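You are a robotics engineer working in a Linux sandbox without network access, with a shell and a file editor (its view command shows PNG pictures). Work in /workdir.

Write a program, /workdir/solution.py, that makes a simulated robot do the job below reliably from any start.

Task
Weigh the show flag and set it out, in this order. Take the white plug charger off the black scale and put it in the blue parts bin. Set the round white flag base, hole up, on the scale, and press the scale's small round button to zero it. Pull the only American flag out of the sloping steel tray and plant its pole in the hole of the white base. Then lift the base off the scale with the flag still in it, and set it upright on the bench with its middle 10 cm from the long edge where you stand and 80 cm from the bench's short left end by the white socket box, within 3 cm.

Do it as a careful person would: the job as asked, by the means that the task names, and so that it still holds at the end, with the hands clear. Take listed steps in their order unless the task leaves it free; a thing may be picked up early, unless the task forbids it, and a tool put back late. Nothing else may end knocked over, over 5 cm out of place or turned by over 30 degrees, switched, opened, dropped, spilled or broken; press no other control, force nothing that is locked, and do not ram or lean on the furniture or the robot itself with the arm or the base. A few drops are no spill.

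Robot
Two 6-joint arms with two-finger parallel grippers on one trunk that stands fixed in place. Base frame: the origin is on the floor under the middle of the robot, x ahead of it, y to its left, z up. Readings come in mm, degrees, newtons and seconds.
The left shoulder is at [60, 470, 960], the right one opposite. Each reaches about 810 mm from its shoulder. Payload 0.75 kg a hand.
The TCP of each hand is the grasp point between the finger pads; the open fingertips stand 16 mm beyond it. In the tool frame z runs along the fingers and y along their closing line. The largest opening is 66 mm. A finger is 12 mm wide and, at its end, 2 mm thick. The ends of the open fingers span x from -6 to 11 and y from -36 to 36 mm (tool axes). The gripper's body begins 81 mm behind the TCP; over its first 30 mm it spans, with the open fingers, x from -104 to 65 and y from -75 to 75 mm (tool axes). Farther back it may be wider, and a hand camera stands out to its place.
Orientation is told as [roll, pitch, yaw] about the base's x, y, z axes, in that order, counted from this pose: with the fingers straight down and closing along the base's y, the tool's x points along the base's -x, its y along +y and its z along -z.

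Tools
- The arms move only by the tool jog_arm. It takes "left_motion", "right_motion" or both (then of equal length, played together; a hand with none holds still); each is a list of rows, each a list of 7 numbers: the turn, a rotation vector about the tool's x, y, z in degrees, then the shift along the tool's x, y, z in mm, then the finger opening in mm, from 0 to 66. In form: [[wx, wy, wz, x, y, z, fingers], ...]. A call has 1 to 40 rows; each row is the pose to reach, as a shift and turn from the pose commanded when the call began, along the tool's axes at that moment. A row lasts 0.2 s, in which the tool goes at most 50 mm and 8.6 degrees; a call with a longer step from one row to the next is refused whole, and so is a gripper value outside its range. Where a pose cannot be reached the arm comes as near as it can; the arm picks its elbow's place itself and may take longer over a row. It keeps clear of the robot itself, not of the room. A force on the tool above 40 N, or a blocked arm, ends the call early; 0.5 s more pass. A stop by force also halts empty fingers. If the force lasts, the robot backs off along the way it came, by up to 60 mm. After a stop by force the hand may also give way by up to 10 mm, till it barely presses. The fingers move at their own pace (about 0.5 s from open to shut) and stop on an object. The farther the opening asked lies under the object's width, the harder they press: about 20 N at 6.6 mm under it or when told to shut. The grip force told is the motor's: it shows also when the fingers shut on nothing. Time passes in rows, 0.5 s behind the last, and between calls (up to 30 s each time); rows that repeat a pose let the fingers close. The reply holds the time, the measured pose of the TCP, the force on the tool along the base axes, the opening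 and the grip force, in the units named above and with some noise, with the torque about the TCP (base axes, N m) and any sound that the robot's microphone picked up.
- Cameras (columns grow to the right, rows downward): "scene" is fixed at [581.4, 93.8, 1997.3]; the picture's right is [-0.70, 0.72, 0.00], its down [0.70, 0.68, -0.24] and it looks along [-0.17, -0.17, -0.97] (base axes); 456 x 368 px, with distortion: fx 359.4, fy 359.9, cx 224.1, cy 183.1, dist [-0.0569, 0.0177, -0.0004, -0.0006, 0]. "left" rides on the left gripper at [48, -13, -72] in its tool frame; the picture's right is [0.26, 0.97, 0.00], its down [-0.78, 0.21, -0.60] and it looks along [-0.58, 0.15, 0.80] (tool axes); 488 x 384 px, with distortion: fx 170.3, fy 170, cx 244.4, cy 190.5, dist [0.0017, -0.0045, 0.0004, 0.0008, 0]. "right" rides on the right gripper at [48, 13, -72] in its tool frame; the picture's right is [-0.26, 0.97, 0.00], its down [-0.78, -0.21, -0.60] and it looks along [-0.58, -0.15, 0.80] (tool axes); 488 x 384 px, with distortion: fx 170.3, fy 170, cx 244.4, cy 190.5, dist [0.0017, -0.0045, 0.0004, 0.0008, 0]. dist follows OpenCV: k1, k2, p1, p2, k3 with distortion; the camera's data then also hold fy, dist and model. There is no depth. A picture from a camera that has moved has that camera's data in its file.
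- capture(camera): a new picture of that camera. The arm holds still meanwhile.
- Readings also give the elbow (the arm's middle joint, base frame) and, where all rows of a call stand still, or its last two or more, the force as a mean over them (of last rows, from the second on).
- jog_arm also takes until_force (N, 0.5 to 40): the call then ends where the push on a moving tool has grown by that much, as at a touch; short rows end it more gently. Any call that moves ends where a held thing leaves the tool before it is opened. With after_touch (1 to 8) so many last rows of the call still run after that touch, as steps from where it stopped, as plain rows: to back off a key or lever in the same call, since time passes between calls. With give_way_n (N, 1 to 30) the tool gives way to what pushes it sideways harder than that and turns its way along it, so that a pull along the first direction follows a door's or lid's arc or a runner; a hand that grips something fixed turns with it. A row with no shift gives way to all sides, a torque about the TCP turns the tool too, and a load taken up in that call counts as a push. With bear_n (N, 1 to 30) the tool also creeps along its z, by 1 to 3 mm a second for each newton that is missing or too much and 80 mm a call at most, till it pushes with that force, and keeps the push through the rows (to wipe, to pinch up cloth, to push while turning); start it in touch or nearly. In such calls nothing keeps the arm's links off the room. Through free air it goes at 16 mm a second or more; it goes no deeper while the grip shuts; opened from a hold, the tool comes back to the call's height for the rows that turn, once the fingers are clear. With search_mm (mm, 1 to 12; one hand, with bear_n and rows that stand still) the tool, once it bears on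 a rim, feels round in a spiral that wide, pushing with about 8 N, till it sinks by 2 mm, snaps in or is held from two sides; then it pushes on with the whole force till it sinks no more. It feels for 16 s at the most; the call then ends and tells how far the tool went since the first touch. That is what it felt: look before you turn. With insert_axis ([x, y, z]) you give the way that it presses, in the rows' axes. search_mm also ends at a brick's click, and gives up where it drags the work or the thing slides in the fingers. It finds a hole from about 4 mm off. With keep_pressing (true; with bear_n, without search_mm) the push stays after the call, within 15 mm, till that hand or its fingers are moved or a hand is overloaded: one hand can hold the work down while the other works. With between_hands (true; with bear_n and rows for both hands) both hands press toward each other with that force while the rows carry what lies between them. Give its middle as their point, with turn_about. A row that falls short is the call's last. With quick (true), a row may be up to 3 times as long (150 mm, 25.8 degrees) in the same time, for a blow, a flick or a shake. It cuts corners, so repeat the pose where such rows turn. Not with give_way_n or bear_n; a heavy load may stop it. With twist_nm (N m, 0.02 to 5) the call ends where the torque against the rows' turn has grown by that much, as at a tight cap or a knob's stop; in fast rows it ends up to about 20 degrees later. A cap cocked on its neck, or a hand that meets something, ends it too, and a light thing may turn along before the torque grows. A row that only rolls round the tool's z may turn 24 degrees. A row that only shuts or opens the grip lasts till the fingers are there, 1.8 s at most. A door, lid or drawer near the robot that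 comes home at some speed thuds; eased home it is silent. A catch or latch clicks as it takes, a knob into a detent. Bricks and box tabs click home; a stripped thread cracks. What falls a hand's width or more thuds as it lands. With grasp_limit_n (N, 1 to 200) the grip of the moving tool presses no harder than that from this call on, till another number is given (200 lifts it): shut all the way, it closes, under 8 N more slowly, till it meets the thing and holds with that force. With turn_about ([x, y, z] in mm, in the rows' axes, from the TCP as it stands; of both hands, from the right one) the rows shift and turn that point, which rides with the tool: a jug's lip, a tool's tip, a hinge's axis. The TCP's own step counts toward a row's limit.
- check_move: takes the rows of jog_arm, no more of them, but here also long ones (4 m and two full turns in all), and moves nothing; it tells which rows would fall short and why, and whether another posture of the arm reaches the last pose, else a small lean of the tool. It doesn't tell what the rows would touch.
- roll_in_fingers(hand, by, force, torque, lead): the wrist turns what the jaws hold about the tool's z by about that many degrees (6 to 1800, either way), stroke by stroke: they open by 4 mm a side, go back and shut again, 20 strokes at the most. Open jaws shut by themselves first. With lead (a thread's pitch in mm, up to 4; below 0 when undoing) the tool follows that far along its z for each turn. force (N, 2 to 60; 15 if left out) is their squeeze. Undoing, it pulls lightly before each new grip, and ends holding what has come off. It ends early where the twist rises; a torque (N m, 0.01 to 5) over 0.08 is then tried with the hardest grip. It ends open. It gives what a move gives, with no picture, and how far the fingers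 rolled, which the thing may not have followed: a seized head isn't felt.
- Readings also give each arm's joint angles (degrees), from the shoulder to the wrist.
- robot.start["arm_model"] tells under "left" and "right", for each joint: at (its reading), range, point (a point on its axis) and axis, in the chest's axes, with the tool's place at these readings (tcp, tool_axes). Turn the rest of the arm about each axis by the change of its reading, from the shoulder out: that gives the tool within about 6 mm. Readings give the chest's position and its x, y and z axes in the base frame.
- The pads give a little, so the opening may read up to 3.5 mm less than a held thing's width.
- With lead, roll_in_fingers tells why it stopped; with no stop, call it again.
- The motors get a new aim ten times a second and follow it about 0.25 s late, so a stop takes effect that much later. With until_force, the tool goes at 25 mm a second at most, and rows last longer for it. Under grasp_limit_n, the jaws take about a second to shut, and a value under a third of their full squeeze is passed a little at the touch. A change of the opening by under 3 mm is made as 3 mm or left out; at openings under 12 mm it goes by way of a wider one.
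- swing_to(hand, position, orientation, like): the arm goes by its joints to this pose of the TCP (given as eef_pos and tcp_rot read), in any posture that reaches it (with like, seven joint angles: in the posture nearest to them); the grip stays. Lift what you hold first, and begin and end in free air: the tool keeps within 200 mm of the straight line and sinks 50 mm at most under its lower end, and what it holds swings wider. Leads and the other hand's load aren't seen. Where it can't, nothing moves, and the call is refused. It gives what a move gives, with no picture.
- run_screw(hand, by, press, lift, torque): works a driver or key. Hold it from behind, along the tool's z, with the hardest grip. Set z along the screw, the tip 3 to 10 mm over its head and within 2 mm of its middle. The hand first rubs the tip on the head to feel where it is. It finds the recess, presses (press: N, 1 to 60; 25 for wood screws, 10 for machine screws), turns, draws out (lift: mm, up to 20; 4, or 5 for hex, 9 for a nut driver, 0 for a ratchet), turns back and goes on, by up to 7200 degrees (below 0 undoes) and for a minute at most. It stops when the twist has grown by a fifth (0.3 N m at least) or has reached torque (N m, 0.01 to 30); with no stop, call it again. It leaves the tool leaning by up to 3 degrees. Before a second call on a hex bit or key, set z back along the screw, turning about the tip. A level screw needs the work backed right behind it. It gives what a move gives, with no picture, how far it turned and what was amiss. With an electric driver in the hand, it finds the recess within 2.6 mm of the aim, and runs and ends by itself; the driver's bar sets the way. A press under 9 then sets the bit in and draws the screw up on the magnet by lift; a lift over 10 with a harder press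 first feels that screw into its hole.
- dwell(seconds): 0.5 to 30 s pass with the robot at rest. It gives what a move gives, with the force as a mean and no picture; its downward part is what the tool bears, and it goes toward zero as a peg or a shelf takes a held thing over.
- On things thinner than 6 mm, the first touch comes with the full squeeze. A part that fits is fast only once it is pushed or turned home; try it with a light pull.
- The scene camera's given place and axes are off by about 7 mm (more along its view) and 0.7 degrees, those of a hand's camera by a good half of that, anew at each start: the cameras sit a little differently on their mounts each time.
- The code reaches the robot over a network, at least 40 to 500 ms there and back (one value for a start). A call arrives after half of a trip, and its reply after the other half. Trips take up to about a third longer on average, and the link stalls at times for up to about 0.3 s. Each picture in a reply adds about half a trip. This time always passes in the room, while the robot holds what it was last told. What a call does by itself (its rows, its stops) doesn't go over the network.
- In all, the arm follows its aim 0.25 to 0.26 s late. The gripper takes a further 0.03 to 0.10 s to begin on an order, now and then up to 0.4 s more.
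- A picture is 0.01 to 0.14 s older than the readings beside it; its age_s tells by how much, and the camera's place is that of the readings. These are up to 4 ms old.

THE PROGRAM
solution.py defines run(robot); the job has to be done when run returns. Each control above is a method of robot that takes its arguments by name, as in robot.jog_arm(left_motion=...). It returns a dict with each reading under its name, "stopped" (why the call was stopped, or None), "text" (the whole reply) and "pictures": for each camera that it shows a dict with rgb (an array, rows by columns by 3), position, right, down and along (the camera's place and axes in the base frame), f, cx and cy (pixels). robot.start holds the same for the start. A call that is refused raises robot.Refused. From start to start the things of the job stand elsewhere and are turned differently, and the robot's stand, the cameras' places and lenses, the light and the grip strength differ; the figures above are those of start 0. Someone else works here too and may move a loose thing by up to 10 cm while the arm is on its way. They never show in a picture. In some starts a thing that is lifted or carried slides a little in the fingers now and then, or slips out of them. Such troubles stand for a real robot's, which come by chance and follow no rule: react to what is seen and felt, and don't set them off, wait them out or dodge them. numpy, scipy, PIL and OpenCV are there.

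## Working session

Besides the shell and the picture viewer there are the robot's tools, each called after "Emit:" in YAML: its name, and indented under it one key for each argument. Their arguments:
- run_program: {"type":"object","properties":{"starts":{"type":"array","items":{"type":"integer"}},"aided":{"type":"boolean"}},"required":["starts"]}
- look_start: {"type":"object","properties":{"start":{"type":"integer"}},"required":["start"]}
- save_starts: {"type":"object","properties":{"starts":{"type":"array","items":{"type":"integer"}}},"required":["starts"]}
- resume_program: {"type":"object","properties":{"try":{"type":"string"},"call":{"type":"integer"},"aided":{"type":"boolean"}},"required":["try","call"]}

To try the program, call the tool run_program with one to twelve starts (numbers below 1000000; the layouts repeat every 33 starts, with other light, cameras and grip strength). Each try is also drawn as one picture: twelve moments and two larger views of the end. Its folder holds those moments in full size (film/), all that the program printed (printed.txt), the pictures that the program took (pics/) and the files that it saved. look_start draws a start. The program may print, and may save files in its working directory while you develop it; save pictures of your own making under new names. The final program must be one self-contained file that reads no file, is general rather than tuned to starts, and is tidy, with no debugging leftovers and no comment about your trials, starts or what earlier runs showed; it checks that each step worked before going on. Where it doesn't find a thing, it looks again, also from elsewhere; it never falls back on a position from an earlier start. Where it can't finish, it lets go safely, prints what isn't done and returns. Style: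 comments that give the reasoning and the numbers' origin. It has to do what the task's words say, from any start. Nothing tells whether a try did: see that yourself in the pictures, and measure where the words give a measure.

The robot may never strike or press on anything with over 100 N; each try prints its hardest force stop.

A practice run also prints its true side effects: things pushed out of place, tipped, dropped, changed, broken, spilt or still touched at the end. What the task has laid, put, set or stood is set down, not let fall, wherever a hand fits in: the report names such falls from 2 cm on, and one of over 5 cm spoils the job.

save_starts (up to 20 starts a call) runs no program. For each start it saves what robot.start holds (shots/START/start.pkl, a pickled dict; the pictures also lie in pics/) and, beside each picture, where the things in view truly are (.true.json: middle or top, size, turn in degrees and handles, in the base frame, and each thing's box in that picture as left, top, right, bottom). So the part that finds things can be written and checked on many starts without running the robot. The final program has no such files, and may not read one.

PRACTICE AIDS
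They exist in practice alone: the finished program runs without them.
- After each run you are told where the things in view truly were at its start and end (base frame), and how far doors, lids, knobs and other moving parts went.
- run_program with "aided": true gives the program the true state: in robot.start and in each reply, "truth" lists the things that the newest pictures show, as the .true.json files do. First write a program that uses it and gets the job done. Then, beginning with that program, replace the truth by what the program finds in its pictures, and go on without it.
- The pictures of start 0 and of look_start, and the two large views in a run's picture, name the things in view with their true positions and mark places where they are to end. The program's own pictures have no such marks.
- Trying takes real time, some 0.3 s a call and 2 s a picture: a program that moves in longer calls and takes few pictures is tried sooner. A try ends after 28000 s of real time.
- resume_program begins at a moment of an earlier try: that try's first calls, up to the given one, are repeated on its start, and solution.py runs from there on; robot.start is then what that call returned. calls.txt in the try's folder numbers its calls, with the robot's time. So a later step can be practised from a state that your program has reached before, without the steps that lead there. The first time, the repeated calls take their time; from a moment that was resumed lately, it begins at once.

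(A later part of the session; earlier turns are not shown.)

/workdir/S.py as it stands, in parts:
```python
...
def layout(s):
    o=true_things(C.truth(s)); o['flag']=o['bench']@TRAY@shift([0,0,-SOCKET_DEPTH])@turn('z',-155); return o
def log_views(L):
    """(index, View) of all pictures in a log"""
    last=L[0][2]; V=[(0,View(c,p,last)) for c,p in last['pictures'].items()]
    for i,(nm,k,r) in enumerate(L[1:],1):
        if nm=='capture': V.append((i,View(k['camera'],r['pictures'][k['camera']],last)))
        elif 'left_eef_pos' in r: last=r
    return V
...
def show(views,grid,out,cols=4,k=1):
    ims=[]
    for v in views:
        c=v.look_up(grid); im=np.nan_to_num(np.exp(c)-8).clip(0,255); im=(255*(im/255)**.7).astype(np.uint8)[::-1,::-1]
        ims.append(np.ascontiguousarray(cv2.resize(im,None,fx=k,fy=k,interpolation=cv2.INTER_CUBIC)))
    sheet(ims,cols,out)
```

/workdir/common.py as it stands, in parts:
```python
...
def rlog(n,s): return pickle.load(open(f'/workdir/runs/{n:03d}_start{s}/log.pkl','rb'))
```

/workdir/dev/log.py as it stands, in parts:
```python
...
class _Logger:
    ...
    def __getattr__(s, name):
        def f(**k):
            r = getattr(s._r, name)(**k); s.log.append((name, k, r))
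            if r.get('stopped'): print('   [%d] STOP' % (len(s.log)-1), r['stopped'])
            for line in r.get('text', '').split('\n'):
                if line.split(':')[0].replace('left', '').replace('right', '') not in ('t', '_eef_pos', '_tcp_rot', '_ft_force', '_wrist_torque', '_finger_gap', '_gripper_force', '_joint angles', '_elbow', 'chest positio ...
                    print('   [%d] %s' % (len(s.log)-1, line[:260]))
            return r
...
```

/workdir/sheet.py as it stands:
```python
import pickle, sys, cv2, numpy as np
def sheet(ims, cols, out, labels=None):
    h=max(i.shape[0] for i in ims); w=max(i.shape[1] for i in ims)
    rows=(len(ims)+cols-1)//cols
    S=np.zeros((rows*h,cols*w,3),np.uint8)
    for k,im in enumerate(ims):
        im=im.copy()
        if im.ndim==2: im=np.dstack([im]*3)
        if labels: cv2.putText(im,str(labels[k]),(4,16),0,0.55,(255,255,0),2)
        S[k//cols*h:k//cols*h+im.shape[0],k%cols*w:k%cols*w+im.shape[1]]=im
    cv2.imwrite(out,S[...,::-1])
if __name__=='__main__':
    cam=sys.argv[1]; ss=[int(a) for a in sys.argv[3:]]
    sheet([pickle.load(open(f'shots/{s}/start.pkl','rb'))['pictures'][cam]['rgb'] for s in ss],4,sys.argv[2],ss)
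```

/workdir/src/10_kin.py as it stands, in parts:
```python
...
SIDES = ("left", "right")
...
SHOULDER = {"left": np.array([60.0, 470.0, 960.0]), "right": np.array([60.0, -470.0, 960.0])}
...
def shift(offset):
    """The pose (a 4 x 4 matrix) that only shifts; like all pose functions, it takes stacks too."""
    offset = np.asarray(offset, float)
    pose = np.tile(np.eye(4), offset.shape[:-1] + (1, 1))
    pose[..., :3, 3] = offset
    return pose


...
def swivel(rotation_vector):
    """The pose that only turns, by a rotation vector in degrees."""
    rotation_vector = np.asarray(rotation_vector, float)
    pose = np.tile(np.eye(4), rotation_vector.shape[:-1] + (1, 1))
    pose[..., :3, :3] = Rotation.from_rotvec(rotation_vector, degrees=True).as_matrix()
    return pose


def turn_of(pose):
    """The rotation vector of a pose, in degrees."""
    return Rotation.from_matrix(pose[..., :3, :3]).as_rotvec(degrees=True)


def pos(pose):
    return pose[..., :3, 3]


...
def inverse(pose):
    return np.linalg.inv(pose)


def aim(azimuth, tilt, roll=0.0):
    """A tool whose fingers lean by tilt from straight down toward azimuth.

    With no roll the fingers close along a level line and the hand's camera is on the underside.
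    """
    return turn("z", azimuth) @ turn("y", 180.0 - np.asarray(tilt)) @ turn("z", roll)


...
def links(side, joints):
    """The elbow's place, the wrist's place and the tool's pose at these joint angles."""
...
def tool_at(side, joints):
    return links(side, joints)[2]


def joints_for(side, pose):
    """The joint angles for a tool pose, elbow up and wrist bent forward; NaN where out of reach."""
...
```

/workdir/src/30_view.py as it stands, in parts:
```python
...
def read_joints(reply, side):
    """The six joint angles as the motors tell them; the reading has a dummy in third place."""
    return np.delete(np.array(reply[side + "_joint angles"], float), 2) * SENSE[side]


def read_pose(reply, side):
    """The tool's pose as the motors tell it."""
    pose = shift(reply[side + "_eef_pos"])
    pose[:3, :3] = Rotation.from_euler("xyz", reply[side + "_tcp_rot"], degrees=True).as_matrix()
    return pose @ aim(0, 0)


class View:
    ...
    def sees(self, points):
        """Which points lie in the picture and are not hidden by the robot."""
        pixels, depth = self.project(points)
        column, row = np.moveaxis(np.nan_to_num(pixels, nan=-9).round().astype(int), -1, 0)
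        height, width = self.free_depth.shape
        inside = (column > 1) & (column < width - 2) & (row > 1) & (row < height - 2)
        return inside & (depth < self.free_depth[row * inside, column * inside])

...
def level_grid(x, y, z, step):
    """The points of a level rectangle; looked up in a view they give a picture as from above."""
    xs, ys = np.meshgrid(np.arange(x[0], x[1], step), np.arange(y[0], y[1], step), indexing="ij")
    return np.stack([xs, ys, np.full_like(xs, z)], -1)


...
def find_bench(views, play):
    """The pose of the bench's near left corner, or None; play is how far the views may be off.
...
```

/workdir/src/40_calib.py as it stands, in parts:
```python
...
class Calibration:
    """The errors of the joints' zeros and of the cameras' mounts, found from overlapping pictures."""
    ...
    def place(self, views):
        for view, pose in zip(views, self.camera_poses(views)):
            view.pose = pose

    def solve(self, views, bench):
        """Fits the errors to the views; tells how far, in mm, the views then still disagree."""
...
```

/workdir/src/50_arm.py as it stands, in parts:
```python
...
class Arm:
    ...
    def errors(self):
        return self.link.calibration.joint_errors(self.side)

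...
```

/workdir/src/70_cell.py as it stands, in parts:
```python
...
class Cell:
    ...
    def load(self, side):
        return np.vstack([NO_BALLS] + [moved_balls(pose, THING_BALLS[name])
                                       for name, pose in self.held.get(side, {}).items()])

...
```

Emit:
run_program:
  starts: [0,2,9,11,20,23]
  aided: true

```text
start 0: the program ran to its end; ended at 234 s after 65 calls; force stops 1, the hardest at 40 N; side effects: none; picture: runs/010_start0/film.png
truly, at the start (base frame, mm): plug charger middle [569.0, 220.0, 820.0], turned 90.0 degrees; parts bin middle [487.0, 383.0, 822.0], turned -86.0 degrees; flag desk stand middle [533.0, 37.0, 806.0], turned 59.0 degrees; kitchen scale pan top [597.0, 200.0, 808.0], turned -90.0 degrees; kitchen scale tare button middle [493.0, 145.0, 809.0], slid to -0.0 (shut 0.0, open 2.0); small american flag middle [539.0, -280.0, 1082.0], turned -57.0 degrees; white stand's hole top [533.0, 37.0, 797.0], turned 59.0 degrees; demo bench top [710.0, 160.0, 790.0], turned 90.0 degrees; flag cloth middle [500.0, -328.0, 1110.0], its own corners [[541.0, -286.0, 1093.0], [463.0, -361.0, 1035.0], [428.0, -297.0, 1094.0], [540.0, -310.0, 1191.0]], 41% lying open; locating pin middle [524.0, -418.0, 951.0], turned 90.0 degrees; locating pin middle [524.0, -434.0, 947.0], turned 90.0 degrees; locating pin middle [524.0, -450.0, 943.0], turned 90.0 degrees; locating pin middle [524.0, -466.0, 939.0], turned 90.0 degrees; locating pin middle [524.0, -482.0, 934.0], turned 90.0 degrees; locating pin middle [557.0, -354.0, 968.0], turned 90.0 degrees
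truly, at the end (base frame, mm): plug charger middle [569.0, 220.0, 820.0], turned 90.0 degrees; parts bin middle [487.0, 383.0, 822.0], turned -86.0 degrees; flag desk stand middle [533.0, 37.0, 806.0], turned 59.0 degrees; kitchen scale pan top [597.0, 200.0, 808.0], turned -90.0 degrees; kitchen scale tare button middle [493.0, 145.0, 809.0], slid to -0.0 (shut 0.0, open 2.0); small american flag middle [539.0, -280.0, 1082.0], turned -57.0 degrees; white stand's hole top [533.0, 37.0, 797.0], turned 59.0 degrees; demo bench top [710.0, 160.0, 790.0], turned 90.0 degrees; flag cloth middle [500.0, -328.0, 1110.0], its own corners [[541.0, -286.0, 1093.0], [463.0, -361.0, 1035.0], [428.0, -297.0, 1094.0], [540.0, -310.0, 1191.0]], 41% lying open; locating pin middle [557.0, -354.0, 968.0], turned 90.0 degrees; locating pin middle [524.0, -418.0, 951.0], turned 90.0 degrees; locating pin middle [524.0, -434.0, 947.0], turned 90.0 degrees; locating pin middle [524.0, -450.0, 943.0], turned 90.0 degrees; locating pin middle [524.0, -466.0, 939.0], turned 90.0 degrees; locating pin middle [524.0, -482.0, 934.0], turned 90.0 degrees; folded cleaning cloth middle [750.0, -270.0, 800.0], turned 90.0 degrees
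truly, parts that move: kitchen scale tare button slides from 0 (shut) to 2 (open) mm: -0 at the start, -0 to -0 on the way, -0 at the end; degreaser spray trigger turns from 0 (shut) to 20 (open) degrees: -0 at the start, -0 to -0 on the way, -0 at the end; turntable plate turns from 0 (shut) to 360 (open) degrees: 0.3 at the start, 0.3 to 0.3 on the way, 0.3 at the end
[342.5 815.  790. ]
   [29] STOP stopped in row 7 (right hand): the force on the tool passed its limit at 40 N (the readings are from after the stop); the commanded pose is now the measured one
   [29] stops so far: 1, the hardest at 40 N
   [29] stopped in row 7 (right hand): the force on the tool passed its limit at 40 N (the readings are from after the stop); the commanded pose is now the measured one
INT [array([ 10., -39.,  95.,   0., 100.,   0.]), array([  42.,   49.,   38.,   34.,   63., -145.])]
   [30] stops so far: 1, the hardest at 40 N
   [31] stops so far: 1, the hardest at 40 N
   [32] stops so far: 1, the hardest at 40 N
   [33] stops so far: 1, the hardest at 40 N
   [34] stops so far: 1, the hardest at 40 N
   [36] stops so far: 1, the hardest at 40 N
   [38] stops so far: 1, the hardest at 40 N
   [40] stops so far: 1, the hardest at 40 N
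   [42] stops so far: 1, the hardest at 40 N
   [44] stops so far: 1, the hardest at 40 N
   [45] stops so far: 1, the hardest at 40 N
   [47] stops so far: 1, the hardest at 40 N
   [49] stops so far: 1, the hardest at 40 N
   [50] stops so far: 1, the hardest at 40 N
   [52] stops so far: 1, the hardest at 40 N
   [53] stops so far: 1, the hardest at 40 N
   [55] stops so far: 1, the hardest at 40 N
   [56] stops so far: 1, the hardest at 40 N
   [57] stops so far: 1, the hardest at 40 N
the left hand cannot get a look at [ 592.  815. 1090.]
the left hand cannot get a look at [ 892.  815. 1090.]
   [59] stops so far: 1, the hardest at 40 N
   [60] stops so far: 1, the hardest at 40 N
   [62] stops so far: 1, the hardest at 40 N
   [63] stops so far: 1, the hardest at 40 N
   [64] stops so far: 1, the hardest at 40 N
the right hand cannot get a look at [ 546. -298. 1032.]
the right hand cannot get a look at [ 546. -298. 1032.]
calls 65 pics 22 cpu 2

start 2: the program ran to its end; ended at 179 s after 58 calls; force stops 0; side effects: none; picture: runs/010_start2/film.png
truly, at the start (base frame, mm): plug charger middle [446.0, 120.0, 820.0], turned 90.0 degrees; parts bin middle [390.0, 308.0, 822.0], turned 102.0 degrees; flag desk stand middle [622.0, -69.0, 806.0], turned 126.0 degrees; kitchen scale pan top [474.0, 100.0, 808.0], turned -90.0 degrees; kitchen scale tare button middle [370.0, 45.0, 809.0], slid to -0.0 (shut 0.0, open 2.0); small american flag middle [539.0, -380.0, 1082.0], turned -57.0 degrees; white stand's hole top [622.0, -69.0, 797.0], turned 126.0 degrees; demo bench top [710.0, 60.0, 790.0], turned 90.0 degrees; flag cloth middle [500.0, -428.0, 1110.0], its own corners [[541.0, -386.0, 1093.0], [463.0, -461.0, 1035.0],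 [428.0, -397.0, 1094.0], [540.0, -410.0, 1191.0]], 41% lying open; degreaser spray middle [410.0, 650.0, 925.0], turned -70.0 degrees; sponge bowl middle [410.0, 475.0, 815.0], turned 90.0 degrees; washer middle [361.0, 324.0, 795.0], turned -168.0 degrees; nut middle [405.0, 334.0, 798.0], turned -168.0 degrees; bolt middle [393.0, 293.0, 803.0], turned -168.0 degrees
truly, at the end (base frame, mm): plug charger middle [446.0, 120.0, 820.0], turned 90.0 degrees; parts bin middle [390.0, 308.0, 822.0], turned 102.0 degrees; flag desk stand middle [622.0, -69.0, 806.0], turned 126.0 degrees; kitchen scale pan top [474.0, 100.0, 808.0], turned -90.0 degrees; kitchen scale tare button middle [370.0, 45.0, 809.0], slid to -0.0 (shut 0.0, open 2.0); small american flag middle [539.0, -380.0, 1082.0], turned -57.0 degrees; white stand's hole top [622.0, -69.0, 797.0], turned 126.0 degrees; demo bench top [710.0, 60.0, 790.0], turned 90.0 degrees; flag cloth middle [500.0, -428.0, 1110.0], its own corners [[541.0, -386.0, 1093.0], [463.0, -461.0, 1035.0], [428.0, -397.0, 1094.0], [540.0, -410.0, 1191.0]], 41% lying open; locating pin middle [557.0, -454.0, 968.0], turned 90.0 degrees; locating pin middle [524.0, -518.0, 951.0], turned 90.0 degrees; locating pin middle [524.0, -534.0, 947.0], turned 90.0 degrees; locating pin middle [524.0, -550.0, 943.0], turned 90.0 degrees; locating pin middle [524.0, -566.0, 939.0], turned 90.0 degrees; locating pin middle [524.0, -582.0, 934.0], turned 90.0 degrees; degreaser spray middle [410.0, 650.0, 925.0], turned -70.0 degrees
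truly, parts that move: kitchen scale tare button slides from 0 (shut) to 2 (open) mm: -0 at the start, -0 to -0 on the way, -0 at the end; degreaser spray trigger turns from 0 (shut) to 20 (open) degrees: -0 at the start, -0 to -0 on the way, -0 at the end; turntable plate turns from 0 (shut) to 360 (open) degrees: 0.3 at the start, 0.3 to 0.3 on the way, 0.3 at the end
[310. 720. 790.]
the left hand cannot get a look at [ 560.  720. 1090.]
the left hand cannot get a look at [ 860.  720. 1090.]
the right hand cannot get a look at [ 514. -393. 1032.]
calls 58 pics 23 cpu 1

start 9: the program ran to its end; ended at 182 s after 61 calls; force stops 0; side effects: none; picture: runs/010_start9/film.png
truly, at the start (base frame, mm): plug charger middle [572.0, -180.0, 820.0], turned 90.0 degrees; parts bin middle [494.0, -21.0, 822.0], turned -59.0 degrees; flag desk stand middle [606.0, -423.0, 806.0], turned -68.0 degrees; kitchen scale pan top [600.0, -200.0, 808.0], turned -90.0 degrees; kitchen scale tare button middle [496.0, -255.0, 809.0], slid to -0.0 (shut 0.0, open 2.0); small american flag middle [539.0, -680.0, 1082.0], turned -57.0 degrees; white stand's hole top [606.0, -423.0, 797.0], turned -68.0 degrees; demo bench top [710.0, -240.0, 790.0], turned 90.0 degrees; degreaser spray middle [410.0, 350.0, 925.0], turned -70.0 degrees; lid middle [400.0, 670.0, 818.0], turned 100.0 degrees; display turntable plug middle [605.0, 379.0, 880.0], turned 0.0 degrees
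truly, at the end (base frame, mm): plug charger middle [572.0, -180.0, 820.0], turned 90.0 degrees; parts bin middle [494.0, -21.0, 822.0], turned -59.0 degrees; flag desk stand middle [606.0, -423.0, 806.0], turned -68.0 degrees; kitchen scale pan top [600.0, -200.0, 808.0], turned -90.0 degrees; kitchen scale tare button middle [496.0, -255.0, 809.0], slid to -0.0 (shut 0.0, open 2.0); small american flag middle [539.0, -680.0, 1082.0], turned -57.0 degrees; white stand's hole top [606.0, -423.0, 797.0], turned -68.0 degrees; demo bench top [710.0, -240.0, 790.0], turned 90.0 degrees; flag cloth middle [500.0, -728.0, 1110.0], its own corners [[541.0, -686.0, 1093.0], [463.0, -761.0, 1035.0], [428.0, -697.0, 1094.0], [540.0, -710.0, 1191.0]], 41% lying open; locating pin middle [557.0, -754.0, 968.0], turned 90.0 degrees; locating pin middle [524.0, -818.0, 951.0], turned 90.0 degrees; flag desk stand middle [770.0, -450.0, 806.0], turned 90.0 degrees; folded cleaning cloth middle [750.0, -670.0, 800.0], turned 90.0 degrees; degreaser spray middle [410.0, 350.0, 925.0], turned -70.0 degrees; kitchen scale middle [582.0, -200.0, 799.0], turned -90.0 degrees
truly, parts that move: kitchen scale tare button slides from 0 (shut) to 2 (open) mm: -0 at the start, -0 to -0 on the way, -0 at the end; turntable plate turns from 0 (shut) to 360 (open) degrees: 0.4 at the start, 0.4 to 0.4 on the way, 0.4 at the end; degreaser spray trigger turns from 0 (shut) to 20 (open) degrees: -0 at the start, -0 to -0 on the way, -0 at the end
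[337.5 465.  790. ]
the left hand cannot get a look at [ 588.  465. 1090.]
the left hand cannot get a look at [ 888.  465. 1090.]
the right hand cannot get a look at [ 542. -648. 1032.]
calls 61 pics 23 cpu 1

start 11: the program ran to its end; ended at 215 s after 66 calls; force stops 0; side effects: none; picture: runs/010_start11/film.png
truly, at the start (base frame, mm): plug charger middle [464.0, -230.0, 820.0], turned 90.0 degrees; parts bin middle [388.0, -75.0, 822.0], turned -98.0 degrees; flag desk stand middle [454.0, -398.0, 806.0], turned -24.0 degrees; kitchen scale pan top [492.0, -250.0, 808.0], turned -90.0 degrees; kitchen scale tare button middle [388.0, -305.0, 809.0], slid to -0.0 (shut 0.0, open 2.0); small american flag middle [490.0, -730.0, 1082.0], turned -57.0 degrees; white stand's hole top [454.0, -398.0, 797.0], turned -24.0 degrees; demo bench top [660.0, -290.0, 790.0], turned 90.0 degrees; degreaser spray trigger middle [347.0, 335.0, 1015.0], turned to -0.0 degrees (shut 0.0, open 20.0); degreaser spray middle [360.0, 300.0, 925.0], turned -70.0 degrees; lid middle [350.0, 620.0, 818.0], turned 100.0 degrees; flag cloth middle [674.0, 309.0, 968.0], its own corners [[715.0, 323.0, 949.0], [640.0, 285.0, 889.0], [633.0, 373.0, 940.0], [711.0, 321.0, 1050.0]], 37% lying open
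truly, at the end (base frame, mm): plug charger middle [464.0, -230.0, 820.0], turned 90.0 degrees; parts bin middle [388.0, -75.0, 822.0], turned -98.0 degrees; flag desk stand middle [454.0, -398.0, 806.0], turned -24.0 degrees; kitchen scale pan top [492.0, -250.0, 808.0], turned -90.0 degrees; small american flag middle [490.0, -730.0, 1082.0], turned -57.0 degrees; white stand's hole top [454.0, -398.0, 797.0], turned -24.0 degrees; demo bench top [660.0, -290.0, 790.0], turned 90.0 degrees; flag cloth middle [450.0, -777.0, 1110.0], its own corners [[492.0, -736.0, 1093.0], [414.0, -811.0, 1035.0], [378.0, -747.0, 1094.0], [490.0, -760.0, 1191.0]], 41% lying open; locating pin middle [507.0, -804.0, 968.0], turned 90.0 degrees; locating pin middle [474.0, -868.0, 951.0], turned 90.0 degrees; locating pin middle [474.0, -884.0, 947.0], turned 90.0 degrees; locating pin middle [474.0, -900.0, 943.0], turned 90.0 degrees; locating pin middle [474.0, -916.0, 939.0], turned 90.0 degrees; locating pin middle [474.0, -932.0, 934.0], turned 90.0 degrees
truly, parts that move: kitchen scale tare button slides from 0 (shut) to 2 (open) mm: -0 at the start, -0 to -0 on the way, -0 at the end; degreaser spray trigger turns from 0 (shut) to 20 (open) degrees: -0 at the start, -0 to -0 on the way, -0 at the end; turntable plate turns from 0 (shut) to 360 (open) degrees: 0.3 at the start, 0.3 to 0.3 on the way, 0.3 at the end
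[260. 400. 790.]
the left hand cannot get a look at [ 810.  400. 1090.]
calls 66 pics 25 cpu 2

start 20: the program ran to its end; ended at 230 s after 62 calls; force stops 0; side effects: none; picture: runs/010_start20/film.png
truly, at the start (base frame, mm): plug charger middle [619.0, 170.0, 820.0], turned 90.0 degrees; parts bin middle [662.0, 305.0, 822.0], turned -96.0 degrees; flag desk stand middle [549.0, -69.0, 806.0], turned -29.0 degrees; kitchen scale pan top [647.0, 150.0, 808.0], turned -90.0 degrees; small american flag middle [589.0, -330.0, 1082.0], turned -57.0 degrees; white stand's hole top [549.0, -69.0, 797.0], turned -29.0 degrees; demo bench top [760.0, 110.0, 790.0], turned 90.0 degrees; flag cloth middle [550.0, -378.0, 1110.0], its own corners [[591.0, -336.0, 1093.0], [513.0, -411.0, 1035.0], [478.0, -347.0, 1094.0], [590.0, -360.0, 1191.0]], 41% lying open; degreaser spray middle [460.0, 700.0, 925.0], turned -70.0 degrees; sponge bowl middle [460.0, 525.0, 815.0], turned 90.0 degrees
truly, at the end (base frame, mm): plug charger middle [619.0, 170.0, 820.0], turned 90.0 degrees; parts bin middle [662.0, 305.0, 822.0], turned -96.0 degrees; flag desk stand middle [549.0, -69.0, 806.0], turned -29.0 degrees; kitchen scale pan top [647.0, 150.0, 808.0], turned -90.0 degrees; small american flag middle [589.0, -330.0, 1082.0], turned -57.0 degrees; white stand's hole top [549.0, -69.0, 797.0], turned -29.0 degrees; demo bench top [760.0, 110.0, 790.0], turned 90.0 degrees; flag cloth middle [550.0, -378.0, 1110.0], its own corners [[591.0, -336.0, 1093.0], [513.0, -411.0, 1035.0], [478.0, -347.0, 1094.0], [590.0, -360.0, 1191.0]], 41% lying open; locating pin middle [607.0, -404.0, 968.0], turned 90.0 degrees; locating pin middle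 [574.0, -468.0, 951.0], turned 90.0 degrees; locating pin middle [574.0, -484.0, 947.0], turned 90.0 degrees; locating pin middle [574.0, -500.0, 943.0], turned 90.0 degrees; locating pin middle [574.0, -516.0, 939.0], turned 90.0 degrees; locating pin middle [574.0, -532.0, 934.0], turned 90.0 degrees; degreaser spray trigger middle [447.0, 734.0, 1015.0], turned to -0.0 degrees (shut 0.0, open 20.0); degreaser spray middle [460.0, 700.0, 925.0], turned -70.0 degrees
truly, parts that move: kitchen scale tare button slides from 0 (shut) to 2 (open) mm: -0 at the start, -0 to -0 on the way, -0 at the end; degreaser spray trigger turns from 0 (shut) to 20 (open) degrees: -0 at the start, -0 to -0 on the way, -0 at the end; turntable plate turns from 0 (shut) to 360 (open) degrees: 0.4 at the start, 0.4 to 0.4 on the way, 0.4 at the end
[365.  762.5 790. ]
the left hand cannot get a look at [ 615.  762. 1090.]
the left hand cannot get a look at [ 915.  762. 1090.]
the right hand cannot get a look at [ 569. -351. 1032.]
the right hand cannot get a look at [ 569. -351. 1032.]
calls 62 pics 22 cpu 1

start 23: the program ran to its end; ended at 214 s after 63 calls; force stops 0; side effects: none; picture: runs/010_start23/film.png
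truly, at the start (base frame, mm): plug charger middle [525.0, -80.0, 820.0], turned 90.0 degrees; parts bin middle [499.0, 96.0, 822.0], turned 11.0 degrees; flag desk stand middle [633.0, -308.0, 806.0], turned -5.0 degrees; kitchen scale pan top [553.0, -100.0, 808.0], turned -90.0 degrees; kitchen scale tare button middle [449.0, -155.0, 809.0], slid to -0.0 (shut 0.0, open 2.0); small american flag middle [539.0, -580.0, 1082.0], turned -57.0 degrees; white stand's hole top [633.0, -308.0, 797.0], turned -5.0 degrees; demo bench top [710.0, -140.0, 790.0], turned 90.0 degrees; degreaser spray trigger middle [397.0, 484.0, 1015.0], turned to -0.0 degrees (shut 0.0, open 20.0); degreaser spray middle [410.0, 450.0, 925.0], turned -70.0 degrees; flag cloth middle [500.0, -628.0, 1110.0], its own corners [[541.0, -586.0, 1093.0], [463.0, -661.0, 1035.0], [428.0, -597.0, 1094.0], [540.0, -610.0, 1191.0]], 41% lying open; display turntable plug middle [605.0, 479.0, 880.0], turned 0.0 degrees; sponge bowl middle [410.0, 275.0, 815.0], turned 90.0 degrees
truly, at the end (base frame, mm): plug charger middle [525.0, -80.0, 820.0], turned 90.0 degrees; parts bin middle [499.0, 96.0, 822.0], turned 11.0 degrees; flag desk stand middle [633.0, -308.0, 806.0], turned -5.0 degrees; kitchen scale pan top [553.0, -100.0, 808.0], turned -90.0 degrees; small american flag middle [539.0, -580.0, 1082.0], turned -57.0 degrees; white stand's hole top [633.0, -308.0, 797.0], turned -5.0 degrees; demo bench top [710.0, -140.0, 790.0], turned 90.0 degrees; flag cloth middle [500.0, -628.0, 1110.0], its own corners [[541.0, -586.0, 1093.0], [463.0, -661.0, 1035.0], [428.0, -597.0, 1094.0], [540.0, -610.0, 1191.0]], 41% lying open; degreaser spray trigger middle [397.0, 484.0, 1015.0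], turned to -0.0 degrees (shut 0.0, open 20.0); locating pin middle [557.0, -654.0, 968.0], turned 90.0 degrees; locating pin middle [524.0, -718.0, 951.0], turned 90.0 degrees; degreaser spray middle [410.0, 450.0, 925.0], turned -70.0 degrees; flag desk stand middle [770.0, -350.0, 806.0], turned 90.0 degrees; folded cleaning cloth middle [750.0, -570.0, 800.0], turned 90.0 degrees; kitchen scale middle [535.0, -100.0, 799.0], turned -90.0 degrees; locating pin middle [752.0, -157.0, 845.0], turned 90.0 degrees
truly, parts that move: kitchen scale tare button slides from 0 (shut) to 2 (open) mm: -0 at the start, -0 to -0 on the way, -0 at the end; degreaser spray trigger turns from 0 (shut) to 20 (open) degrees: -0 at the start, -0 to -0 on the way, -0 at the end; turntable plate turns from 0 (shut) to 360 (open) degrees: 0.3 at the start, 0.3 to 0.3 on the way, 0.3 at the end
[327.5 557.5 790. ]
the left hand cannot get a look at [ 578.  558. 1090.]
the left hand cannot get a look at [ 878.  558. 1090.]
the right hand cannot get a look at [ 532. -556. 1032.]
calls 63 pics 23 cpu 1
```

```bash
cd /workdir && export OMP_NUM_THREADS=1 && sed -i "s/                    print('   \[%d\] %s' % (len(s.log)-1, line\[:260\]))/                    if not line.startswith(('stops so far', 'stopped in')): print('   [%d] %s' % (len(s.log)-1, line[:200]))/; s/print('   \[%d\] STOP' % (len(s.log)-1), r\['stopped'\])/print('   [%d] STOP' % (len(s.log)-1), r['stopped'][:110])/" dev/log.py && cat > tf.py <<'EOF'
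from S import *
def jacobian(side,q):
    e=1e-3; T=tool_at(side,q); Ts=tool_at(side,q+e*np.eye(6))
    return np.c_[(pos(Ts)-pos(T))/1000/np.radians(e), turn_of(Ts@inverse(T))/e].T
if __name__=='__main__':
  for s in [0,2,9,11,20,23]:
    L=C.rlog(10,s)
    for side in SIDES:
        rows=[]
        for i,(n,k,r) in enumerate(L):
            if n=='jog_arm' and side+'_motion' in k:
                q=read_joints(r,side); W=np.r_[r[side+'_ft_force'],r[side+'_wrist_torque']]
                rows.append(np.r_[i,q[1:5],np.linalg.norm(W[:3]),jacobian(side,q).T@W])
        rows=np.array(rows); t=rows[:,6:]
        print(s,side,'lo',np.percentile(t,15,0),'hi',np.percentile(t,85,0),'max',abs(t).max(0),'F',rows[:,5].max().round())
        if s==0 and side=='right': print(rows)
EOF
python tf.py
```

```text
0 left lo [-0.72 -0.01 -3.89 -0.56 -2.14 -0.03] hi [1.46 1.79 4.58 0.21 3.02 0.05] max [4.25 2.26 5.7  1.16 5.05 0.1 ] F 29.0
0 right lo [-2.25 -2.22 -3.98 -0.35 -3.4  -0.04] hi [1.5  2.23 4.64 0.53 4.01 0.05] max [6.04 4.46 7.81 1.41 6.65 0.14] F 36.0
[[  4.    -9.2   58.1  -44.6  120.2   24.12  -1.74   0.46   4.02   0.75   2.91  -0.05]
 [  5.    -5.4   43.8   26.    94.3   19.75   0.95   2.24   4.53  -0.29   3.85   0.06]
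 [  6.    26.8   36.7    2.3  103.5   13.8   -0.07  -3.4   -3.48   0.11  -1.78   0.  ]
 [  8.    48.4   41.1   22.5   56.     6.15  -0.06  -2.12  -0.42   0.22   0.74   0.03]
 [ 10.    37.7   47.8   -9.7   61.1   17.99   0.74   2.22  -1.92   0.22  -3.12   0.01]
 [ 11.    36.8   48.1  -11.7   61.5   35.95   1.15  -2.6   -7.81  -0.09  -6.32   0.02]
 [ 13.    46.9   49.   -41.1   89.3    5.27   0.14  -2.24  -1.87  -0.52  -0.86   0.  ]
 [ 15.    28.1   74.3  -43.8   71.4   17.57   2.85   1.29  -3.17  -0.14  -3.45   0.03]
 [ 17.    21.1   93.2  -15.6   25.6   21.42   0.65   1.17  -4.65  -0.06  -2.56   0.05]
 [ 19.    26.    76.8   -5.8   51.7   22.81  -0.71   1.94   6.66   0.12   4.02   0.08]
 [ 20.    26.3   76.2   -5.3   52.5   22.48  -0.66   2.4    6.83   0.1    4.02   0.02]
 [ 22.    12.5  104.6  -54.3   54.    18.1    1.8    1.23  -4.07  -0.73  -2.85   0.11]
 [ 24.   -23.9  119.8  -37.2   14.2   12.05   0.89   1.22  -2.4   -0.12  -1.04  -0.04]
 [ 25.   -26.9  133.1  -30.7   30.9   14.95   1.56   0.3   -4.18  -0.24  -2.77  -0.09]
 [ 27.    49.3   38.6   33.9   62.7   34.21   3.87   2.49   6.22  -0.36   6.01  -0.04]
 [ 29.    49.4   38.4   34.2   63.2   11.15   1.03   1.04   2.27  -0.12   2.24   0.05]
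 [ 31.    32.3   42.3   66.8   66.8   35.47  -6.04   1.81  -3.32   0.09  -6.65  -0.14]
 [ 32.    13.5   46.1  102.6   70.7   29.2   -4.56   4.46   0.1    0.59  -5.48  -0.02]
 [ 33.   -38.5   94.6   -0.1  100.4    9.73   0.12  -0.31  -3.01   0.14  -2.09  -0.04]
 [ 62.    -6.7   56.5  -60.2   75.8   23.48  -2.34   1.29   4.66   1.12   4.61  -0.03]
 [ 63.     3.4   71.1  -33.3   71.4    8.32   0.13  -2.82  -2.99  -0.78  -0.92  -0.  ]
 [ 64.    22.6   66.8  -59.2   98.1   24.13  -4.16   0.19   4.41   1.41   3.95  -0.03]]
2 left lo [-0.41 -0.51 -3.28 -0.53 -1.83 -0.07] hi [1.53 2.   4.56 0.11 2.63 0.05] max [1.84 2.92 5.58 0.85 4.06 0.12] F 21.0
2 right lo [-1.08 -1.86 -4.01 -0.34 -2.71 -0.05] hi [0.98 2.28 5.48 0.57 3.49 0.04] max [2.92 3.86 7.73 1.21 6.14 0.1 ] F 32.0
9 left lo [-0.54 -1.57 -4.34 -0.48 -3.33 -0.05] hi [1.64 1.17 4.71 0.23 3.63 0.03] max [3.24 3.19 7.11 0.82 6.47 0.12] F 33.0
9 right lo [-1.77 -1.62 -3.99 -0.28 -2.67 -0.04] hi [0.89 2.36 3.83 0.69 3.08 0.05] max [3.54 4.98 6.45 1.15 4.56 0.11] F 27.0
11 left lo [-1.14 -2.17 -4.53 -0.26 -3.72 -0.04] hi [0.49 2.69 6.62 0.31 4.59 0.05] max [2.57 3.05 7.26 0.65 5.1  0.12] F 31.0
11 right lo [-0.62 -1.49 -3.35 -0.53 -2.4  -0.05] hi [1.13 1.18 2.65 0.45 1.95 0.06] max [3.37 3.81 6.69 1.14 5.46 0.1 ] F 31.0
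20 left lo [-1.89 -0.13 -3.8  -0.29 -3.02 -0.05] hi [0.5  1.52 3.72 0.5  2.63 0.04] max [2.44 4.22 4.93 0.99 3.42 0.13] F 17.0
20 right lo [-0.25 -2.63 -4.4  -0.56 -3.13 -0.06] hi [1.72 1.97 2.5  0.28 0.47 0.06] max [2.64 3.93 7.68 0.93 6.29 0.13] F 34.0
23 left lo [-0.49 -2.01 -3.93 -0.47 -2.77 -0.06] hi [1.05 1.82 3.69 0.19 2.26 0.06] max [3.86 3.36 6.5  0.78 5.72 0.1 ] F 31.0
23 right lo [-0.28 -2.49 -4.17 -0.36 -2.27 -0.07] hi [1.06 3.69 3.84 0.18 3.57 0.06] max [4.62 4.48 7.59 1.23 6.28 0.11] F 35.0
```

```bash
cd /workdir && export OMP_NUM_THREADS=1 && cat fr.py | head -40; cat > tf2.py <<'EOF'
from tf import *
def track(L):
    cmd={}; out=[]
    for i,(n,k,r) in enumerate(L):
        if n=='swing_to':
            P=shift(k['position']); P[:3,:3]=Rotation.from_euler('xyz',k['orientation'],degrees=True).as_matrix(); cmd[k['hand']]=P@aim(0,0)
        if n=='jog_arm':
            for side in SIDES:
                if side+'_motion' in k:
                    if r['stopped'] or side not in cmd: cmd.pop(side,None); continue
                    row=k[side+'_motion'][-1]; cmd[side]=cmd[side]@shift(row[3:6])@swivel(row[:3])
                    q=joints_for(side,read_pose(r,side)); qc=joints_for(side,cmd[side])
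                    if np.isfinite(q-qc).all(): out.append((side,q,q-qc,np.array(r[side+'_ft_force']),np.array(r[side+'_wrist_torque'])))
    return out
D=[d for s in [0,2,9,11,20,23] for d in track(C.rlog(10,s))]+track(C.rlog(9,2))+track(C.rlog(8,0))
D=[d for d in D if abs(d[2]).max()<4]
print(len(D))
Js=np.array([jacobian(d[0],d[1]) for d in D]); lag=np.array([d[2] for d in D]); F=np.array([d[3] for d in D]); M=np.array([d[4] for d in D]); Q=np.array([d[1] for d in D])
def fit(A,Y,name):
    X=np.concatenate([A*lag[:,None,:],A,A*np.array([[np.linalg.norm((links(d[0],d[1])[1]-SHOULDER[d[0]])[:2])/300] for d in D])[:,None]],2).reshape(-1,18)
    c=np.linalg.lstsq(X,Y.ravel(),rcond=None)[0]; print(name,'rms',Y.std().round(2),(X@c-Y.ravel()).std().round(2),c[:6],c[6:12],c[12:])
for lam in (0,.02,.05,.1):
    A=np.linalg.inv(Js@Js.transpose(0,2,1)+lam**2*np.eye(6))@Js
    fit(A[:,:3],F,'full %g'%lam); fit(A[:,3:],M,' M')
    Jv=Js[:,:3]; fit(np.linalg.inv(Jv@Jv.transpose(0,2,1)+lam**2*np.eye(3))@Jv,F,'pos %g'%lam)
EOF
python tf2.py
```

```text
from S import *
def jac(side,q):
    T=tool_at(side,q); d=tool_at(side,q+np.eye(6)*1e-3)
    return np.c_[(pos(d)-pos(T))/1000,np.radians(turn_of(d@inverse(T)))].T/np.radians(1e-3)
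def torques(L):
    prev={s:read_joints(L[0][2],s) for s in SIDES}; out=[]
    for i,(n,k,r) in enumerate(L):
        if n!='jog_arm': continue
        s='left' if 'left_motion' in k else 'right'; q=read_joints(r,s)
        w=np.r_[r[s+'_ft_force'],r[s+'_wrist_torque']]; out.append((i,s,q,q-prev[s],jac(s,q).T@w,w)); prev[s]=q
    return out
if __name__=='__main__':
  for s in (0,2):
    for i,side,q,dq,t,w in torques(C.rlog(8,s))[:45]: print(side[0],q[1:3].round(),dq.round(),t.round(2),np.linalg.norm(w[:3]).round())
def track(L):
    cmd={}; out=[]
    for i,(n,k,r) in enumerate(L):
        if n=='swing_to':
            T=shift(k['position']); T[:3,:3]=Rotation.from_euler('xyz',k['orientation'],degrees=True).as_matrix(); s=k['hand']; cmd[s]=T@aim(0,0)
        elif n=='jog_arm':
            s='left' if 'left_motion' in k else 'right'; row=k[s+'_motion'][-1]
            if s not in cmd: continue
            cmd[s]=cmd[s]@shift(row[3:6])@swivel(row[:3])
            if r['stopped']: cmd[s]=read_pose(r,s); continue
        else: continue
        out.append((i,s,joints_for(s,read_pose(r,s)),joints_for(s,cmd[s]),np.r_[r[s+'_ft_force'],r[s+'_wrist_torque']]))
    return out
306
full 0 rms 10.28 6.13 [ 0.86  2.5   1.11  0.98 -2.26 -0.89] [-0.85 -0.11 -0.88  0.8   0.26  1.22] [ 0.88 -1.67  0.41 -0.64 -0.11 -1.11]
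 M rms 0.21 0.18 [ 0.05  0.06 -0.11  0.04  0.35 -0.04] [-0.   -0.18  0.08  0.01  0.16  0.01] [ 0.04  0.03 -0.04  0.   -0.12 -0.  ]
pos 0 rms 10.28 6.79 [3.74 2.97 7.56 4.79 4.57 0.  ] [ 0.03 -3.11 -1.3  -0.09 -4.62  0.  ] [-0.04  0.71 -1.7   0.05  4.19  0.  ]
full 0.02 rms 10.28 6.05 [ 0.9   2.67  1.24  1.03 -2.13 -0.93] [-0.91 -0.13 -0.9   0.84  0.29  1.29] [ 0.94 -1.8   0.4  -0.69 -0.15 -1.17]
 M rms 0.21 0.18 [ 0.05  0.07 -0.12  0.04  0.37 -0.04] [-0.   -0.18  0.08  0.01  0.16  0.01] [ 0.04  0.03 -0.05  0.   -0.13 -0.  ]
pos 0.02 rms 10.28 6.79 [3.77 3.   7.65 4.81 4.59 0.  ] [ 0.02 -3.13 -1.31 -0.07 -4.66  0.  ] [-0.03  0.71 -1.73  0.04  4.22  0.  ]
full 0.05 rms 10.28 5.94 [ 1.04  3.2   1.87  1.2  -1.42 -1.07] [-1.11 -0.18 -1.05  0.92  0.34  1.52] [ 1.12 -2.18  0.38 -0.77 -0.24 -1.39]
 M rms 0.21 0.18 [ 0.05  0.09 -0.15  0.05  0.44 -0.03] [ 0.01 -0.13  0.1   0.01  0.15  0.01] [ 0.03 -0.   -0.1   0.   -0.15 -0.01]
pos 0.05 rms 10.28 6.8 [ 3.89  3.11  8.09  4.95  4.7  -0.  ] [-0.04 -3.22 -1.32  0.   -4.85  0.  ] [ 0.02  0.68 -1.84 -0.04  4.38  0.  ]
full 0.1 rms 10.28 6.25 [ 1.28  3.92  3.88  1.46  0.14 -1.22] [-1.32 -0.1  -1.44  0.88  0.33  1.68] [ 1.3  -2.7   0.35 -0.64 -0.25 -1.5 ]
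 M rms 0.21 0.17 [ 0.08  0.09 -0.15  0.05  0.53 -0.02] [ 0.03 -0.05 -0.    0.    0.04  0.01] [ 0.01 -0.06 -0.07  0.   -0.08 -0.01]
pos 0.1 rms 10.28 6.87 [4.29 3.46 9.5  5.44 5.04 0.  ] [-0.22 -3.44 -1.4   0.22 -5.43  0.  ] [ 0.16  0.61 -2.19 -0.24  4.88  0.  ]
```

```bash
cd /workdir && export OMP_NUM_THREADS=1 && cat > tf3.py <<'EOF'
from tf import *
def track(L):
    out=[]; prev={s:read_joints(L[0][2],s) for s in SIDES}
    for i,(n,k,r) in enumerate(L):
        if n in('jog_arm','swing_to'):
            for side in SIDES:
                q=read_joints(r,side); dq=q-prev[side]; prev[side]=q
                if side+'_motion' in k and not r['stopped'] and abs(dq).min()>1.0:
                    out.append((side,q,np.sign(dq),np.array(r[side+'_ft_force']),np.array(r[side+'_wrist_torque'])))
    return out
D=[d for s in [0,2,9,11,20,23] for d in track(C.rlog(10,s))]+track(C.rlog(8,0))
print(len(D))
Js=np.array([jacobian(d[0],d[1]) for d in D]); lag=np.array([d[2] for d in D]); F=np.array([d[3] for d in D]); M=np.array([d[4] for d in D]); Q=np.array([d[1] for d in D])
def fit(A,Y,name):
    X=np.concatenate([A*lag[:,None,:]],2).reshape(-1,6)
    c=np.linalg.lstsq(X,Y.ravel(),rcond=None)[0]; print(name,'rms',Y.std().round(2),(X@c-Y.ravel()).std().round(2),c)
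for lam in (0,.02,.05,.1,.2):
    A=np.linalg.inv(Js@Js.transpose(0,2,1)+lam**2*np.eye(6))@Js
    fit(A[:,:3],F,'full %g'%lam); fit(A[:,3:],M,' M')
    Jv=Js[:,:3]; fit(np.linalg.inv(Jv@Jv.transpose(0,2,1)+lam**2*np.eye(3))@Jv,F,'pos %g'%lam)
    Jv=Js[:,:3].copy(); Jv[:,:,3:]=0; fit(np.linalg.inv(Jv@Jv.transpose(0,2,1)+lam**2*np.eye(3))@Jv,F,'pos3 %g'%lam)
EOF
python tf3.py
```

```text
204
full 0 rms 9.69 4.47 [-0.18 -2.33 -1.07 -0.05 -0.28  0.02]
 M rms 0.22 0.14 [-0.04 -0.01 -0.01 -0.02 -0.18 -0.01]
pos 0 rms 9.69 5.8 [-0.39 -2.27 -4.08 -0.6   0.88  0.  ]
pos3 0 rms 9.69 5.63 [-0.2  -1.93 -2.09  0.    0.    0.  ]
full 0.02 rms 9.69 4.34 [-0.19 -2.43 -1.17 -0.06 -0.32  0.03]
 M rms 0.22 0.14 [-0.04 -0.01 -0.01 -0.02 -0.19 -0.01]
pos 0.02 rms 9.69 5.79 [-0.4  -2.28 -4.12 -0.61  0.88  0.  ]
pos3 0.02 rms 9.69 5.63 [-0.21 -1.95 -2.13  0.    0.    0.  ]
full 0.05 rms 9.69 4.12 [-0.22 -2.77 -1.62 -0.09 -0.44  0.04]
 M rms 0.22 0.13 [-0.05 -0.01 -0.03 -0.03 -0.21 -0.01]
pos 0.05 rms 9.69 5.78 [-0.43 -2.35 -4.29 -0.63  0.9   0.  ]
pos3 0.05 rms 9.69 5.61 [-0.24 -2.04 -2.33  0.    0.    0.  ]
full 0.1 rms 9.69 4.52 [-0.28 -3.27 -2.71 -0.06 -0.62  0.02]
 M rms 0.22 0.13 [-0.06 -0.   -0.06 -0.04 -0.26 -0.02]
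pos 0.1 rms 9.69 5.76 [-0.51 -2.6  -4.85 -0.7   0.97  0.  ]
pos3 0.1 rms 9.69 5.61 [-0.3  -2.31 -2.99  0.    0.    0.  ]
full 0.2 rms 9.69 5.5 [-0.42 -4.32 -5.62 -0.   -0.86 -0.03]
 M rms 0.22 0.13 [-0.05 -0.02 -0.07 -0.07 -0.36 -0.02]
pos 0.2 rms 9.69 5.86 [-0.71 -3.38 -6.74 -0.99  1.37  0.  ]
pos3 0.2 rms 9.69 5.77 [-0.45 -3.15 -5.21  0.    0.    0.  ]
```

```bash
cd /workdir && export OMP_NUM_THREADS=1 && cat > mk.py <<'EOF'
from S import *
import sys,os
def dataset(n,s):
    f=f'ds/{n}_{s}.pkl'
    L=C.rlog(n,s); V=[v for i,v in log_views(L)]
    if not os.path.exists(f):
        bench=find_bench([v for v in V[:3] if v.camera=='scene'],25); c=Calibration(); k=[i for i,v in enumerate(V) if v.camera=='scene'][1]
        t=time.time(); m=c.solve(V[3:k+1],bench); print(s,'miss %.2f'%m,'%.0fs'%(time.time()-t),c.errors[:6],c.errors[12:18],c.errors[6:12],c.errors[18:24],c.errors[24:])
        pickle.dump(c.errors,open(f,'wb'))
    c=Calibration(); c.errors=pickle.load(open(f,'rb')); c.place(V); return V,c,layout(s%33)
if __name__=='__main__':
    os.makedirs('ds',exist_ok=True)
    for s in sys.argv[2:]: dataset(int(sys.argv[1]),int(s))
EOF
python mk.py 10 0 2 9 11 20 23 && cat > tb.py <<'EOF'
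from mk import *
for s in [0,2,9,11,20,23]:
    V,c,o=dataset(10,s); print(s,pos(o['bench']),pos(find_bench(V,5))-pos(o['bench']))
V,c,o=dataset(10,11); x,y,_=pos(o['bench'])
g=level_grid((x-100,x+850),(y-250,y+250),790,2.5)
vs=sorted(V,key=lambda v:-v.sees(g).mean())[:5]
V,c,o=dataset(10,0); x,y,_=pos(o['bench'])
g2=level_grid((x-100,x+850),(y-250,y+250),790,2.5)
vs2=sorted(V,key=lambda v:-v.sees(g2).mean())[:5]
show(vs,g,'v/a.png',5);show(vs2,g2,'v/b.png',5)
cv2.imwrite('v/a.png',np.vstack([cv2.imread('v/a.png'),cv2.imread('v/b.png')]))
EOF
python tb.py
```

```text
0 miss 0.38 6s [-1.08 -0.12  0.47  3.58  0.49  0.66] [ 0.12 -0.23 -0.25  0.15  1.55 -2.73] [-0.    0.23  0.17  2.88 -1.96  9.2 ] [ 0.01  0.04 -0.04  1.15  0.51 -6.16] [ 0.2   0.87 -0.39  4.25 -0.74  5.25]
2 miss 0.61 6s [ 0.38 -0.17  0.02 -1.77  0.01 -1.9 ] [ 1.11  0.11  0.12 -3.5  -0.23 -2.45] [ 0.16 -0.01 -0.01 -1.88  0.18  1.46] [-0.34  0.42  0.22  0.46  7.32  2.54] [-0.65  0.59 -0.13  2.61  4.18 -9.08]
9 miss 0.40 6s [-0.85 -0.09  0.17  3.06  1.22  0.73] [-0.09 -0.1  -0.33  0.95  1.39 -2.63] [-0.17 -0.06 -0.07  2.43  2.31  4.74] [-0.18  0.31  0.18 -0.34 -3.34  1.82] [ 0.4   0.13  0.47 -0.72 -1.2  -0.48]
11 miss 0.68 6s [-0.67 -0.01  0.03  0.92  1.54 -2.05] [-0.72 -0.32  0.15  1.27  3.   -4.5 ] [ 0.16  0.27  0.19 -1.3   4.14  3.32] [-0.2   0.05 -0.02 -1.05  0.17 -7.75] [ 0.29 -0.19  0.27 -0.62 -0.51  0.65]
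20 miss 0.56 6s [ 0.63  0.19 -0.19  0.24  1.71  5.73] [ 0.35 -0.18  0.12  0.78 -1.92  0.63] [-0.14  0.02  0.15 -1.79  0.1  -6.57] [-0.21 -0.15 -0.08 -1.08 -2.38 -3.23] [-0.51 -0.08 -0.84  0.93  2.81  3.82]
23 miss 0.51 6s [-0.83 -0.2   0.21  1.5   0.16 -2.65] [ 0.18 -0.34  0.23 -0.62  0.75  2.48] [ 0.12  0.21  0.12 -0.99  3.2  -7.18] [0.05 0.14 0.05 4.97 2.74 1.68] [ 0.16 -0.12  0.31 -1.25 -0.61 10.4 ]
0 [335. 845. 790.] [-15.  -12.5   0. ]
2 [335. 745. 790.] [-7.5  5.   0. ]
9 [335. 445. 790.] [-15.   12.5   0. ]
11 [285. 395. 790.] [-17.5   5.    0. ]
20 [385. 795. 790.] [-10. -10.   0.]
23 [335. 545. 790.] [-12.5   2.5   0. ]
```

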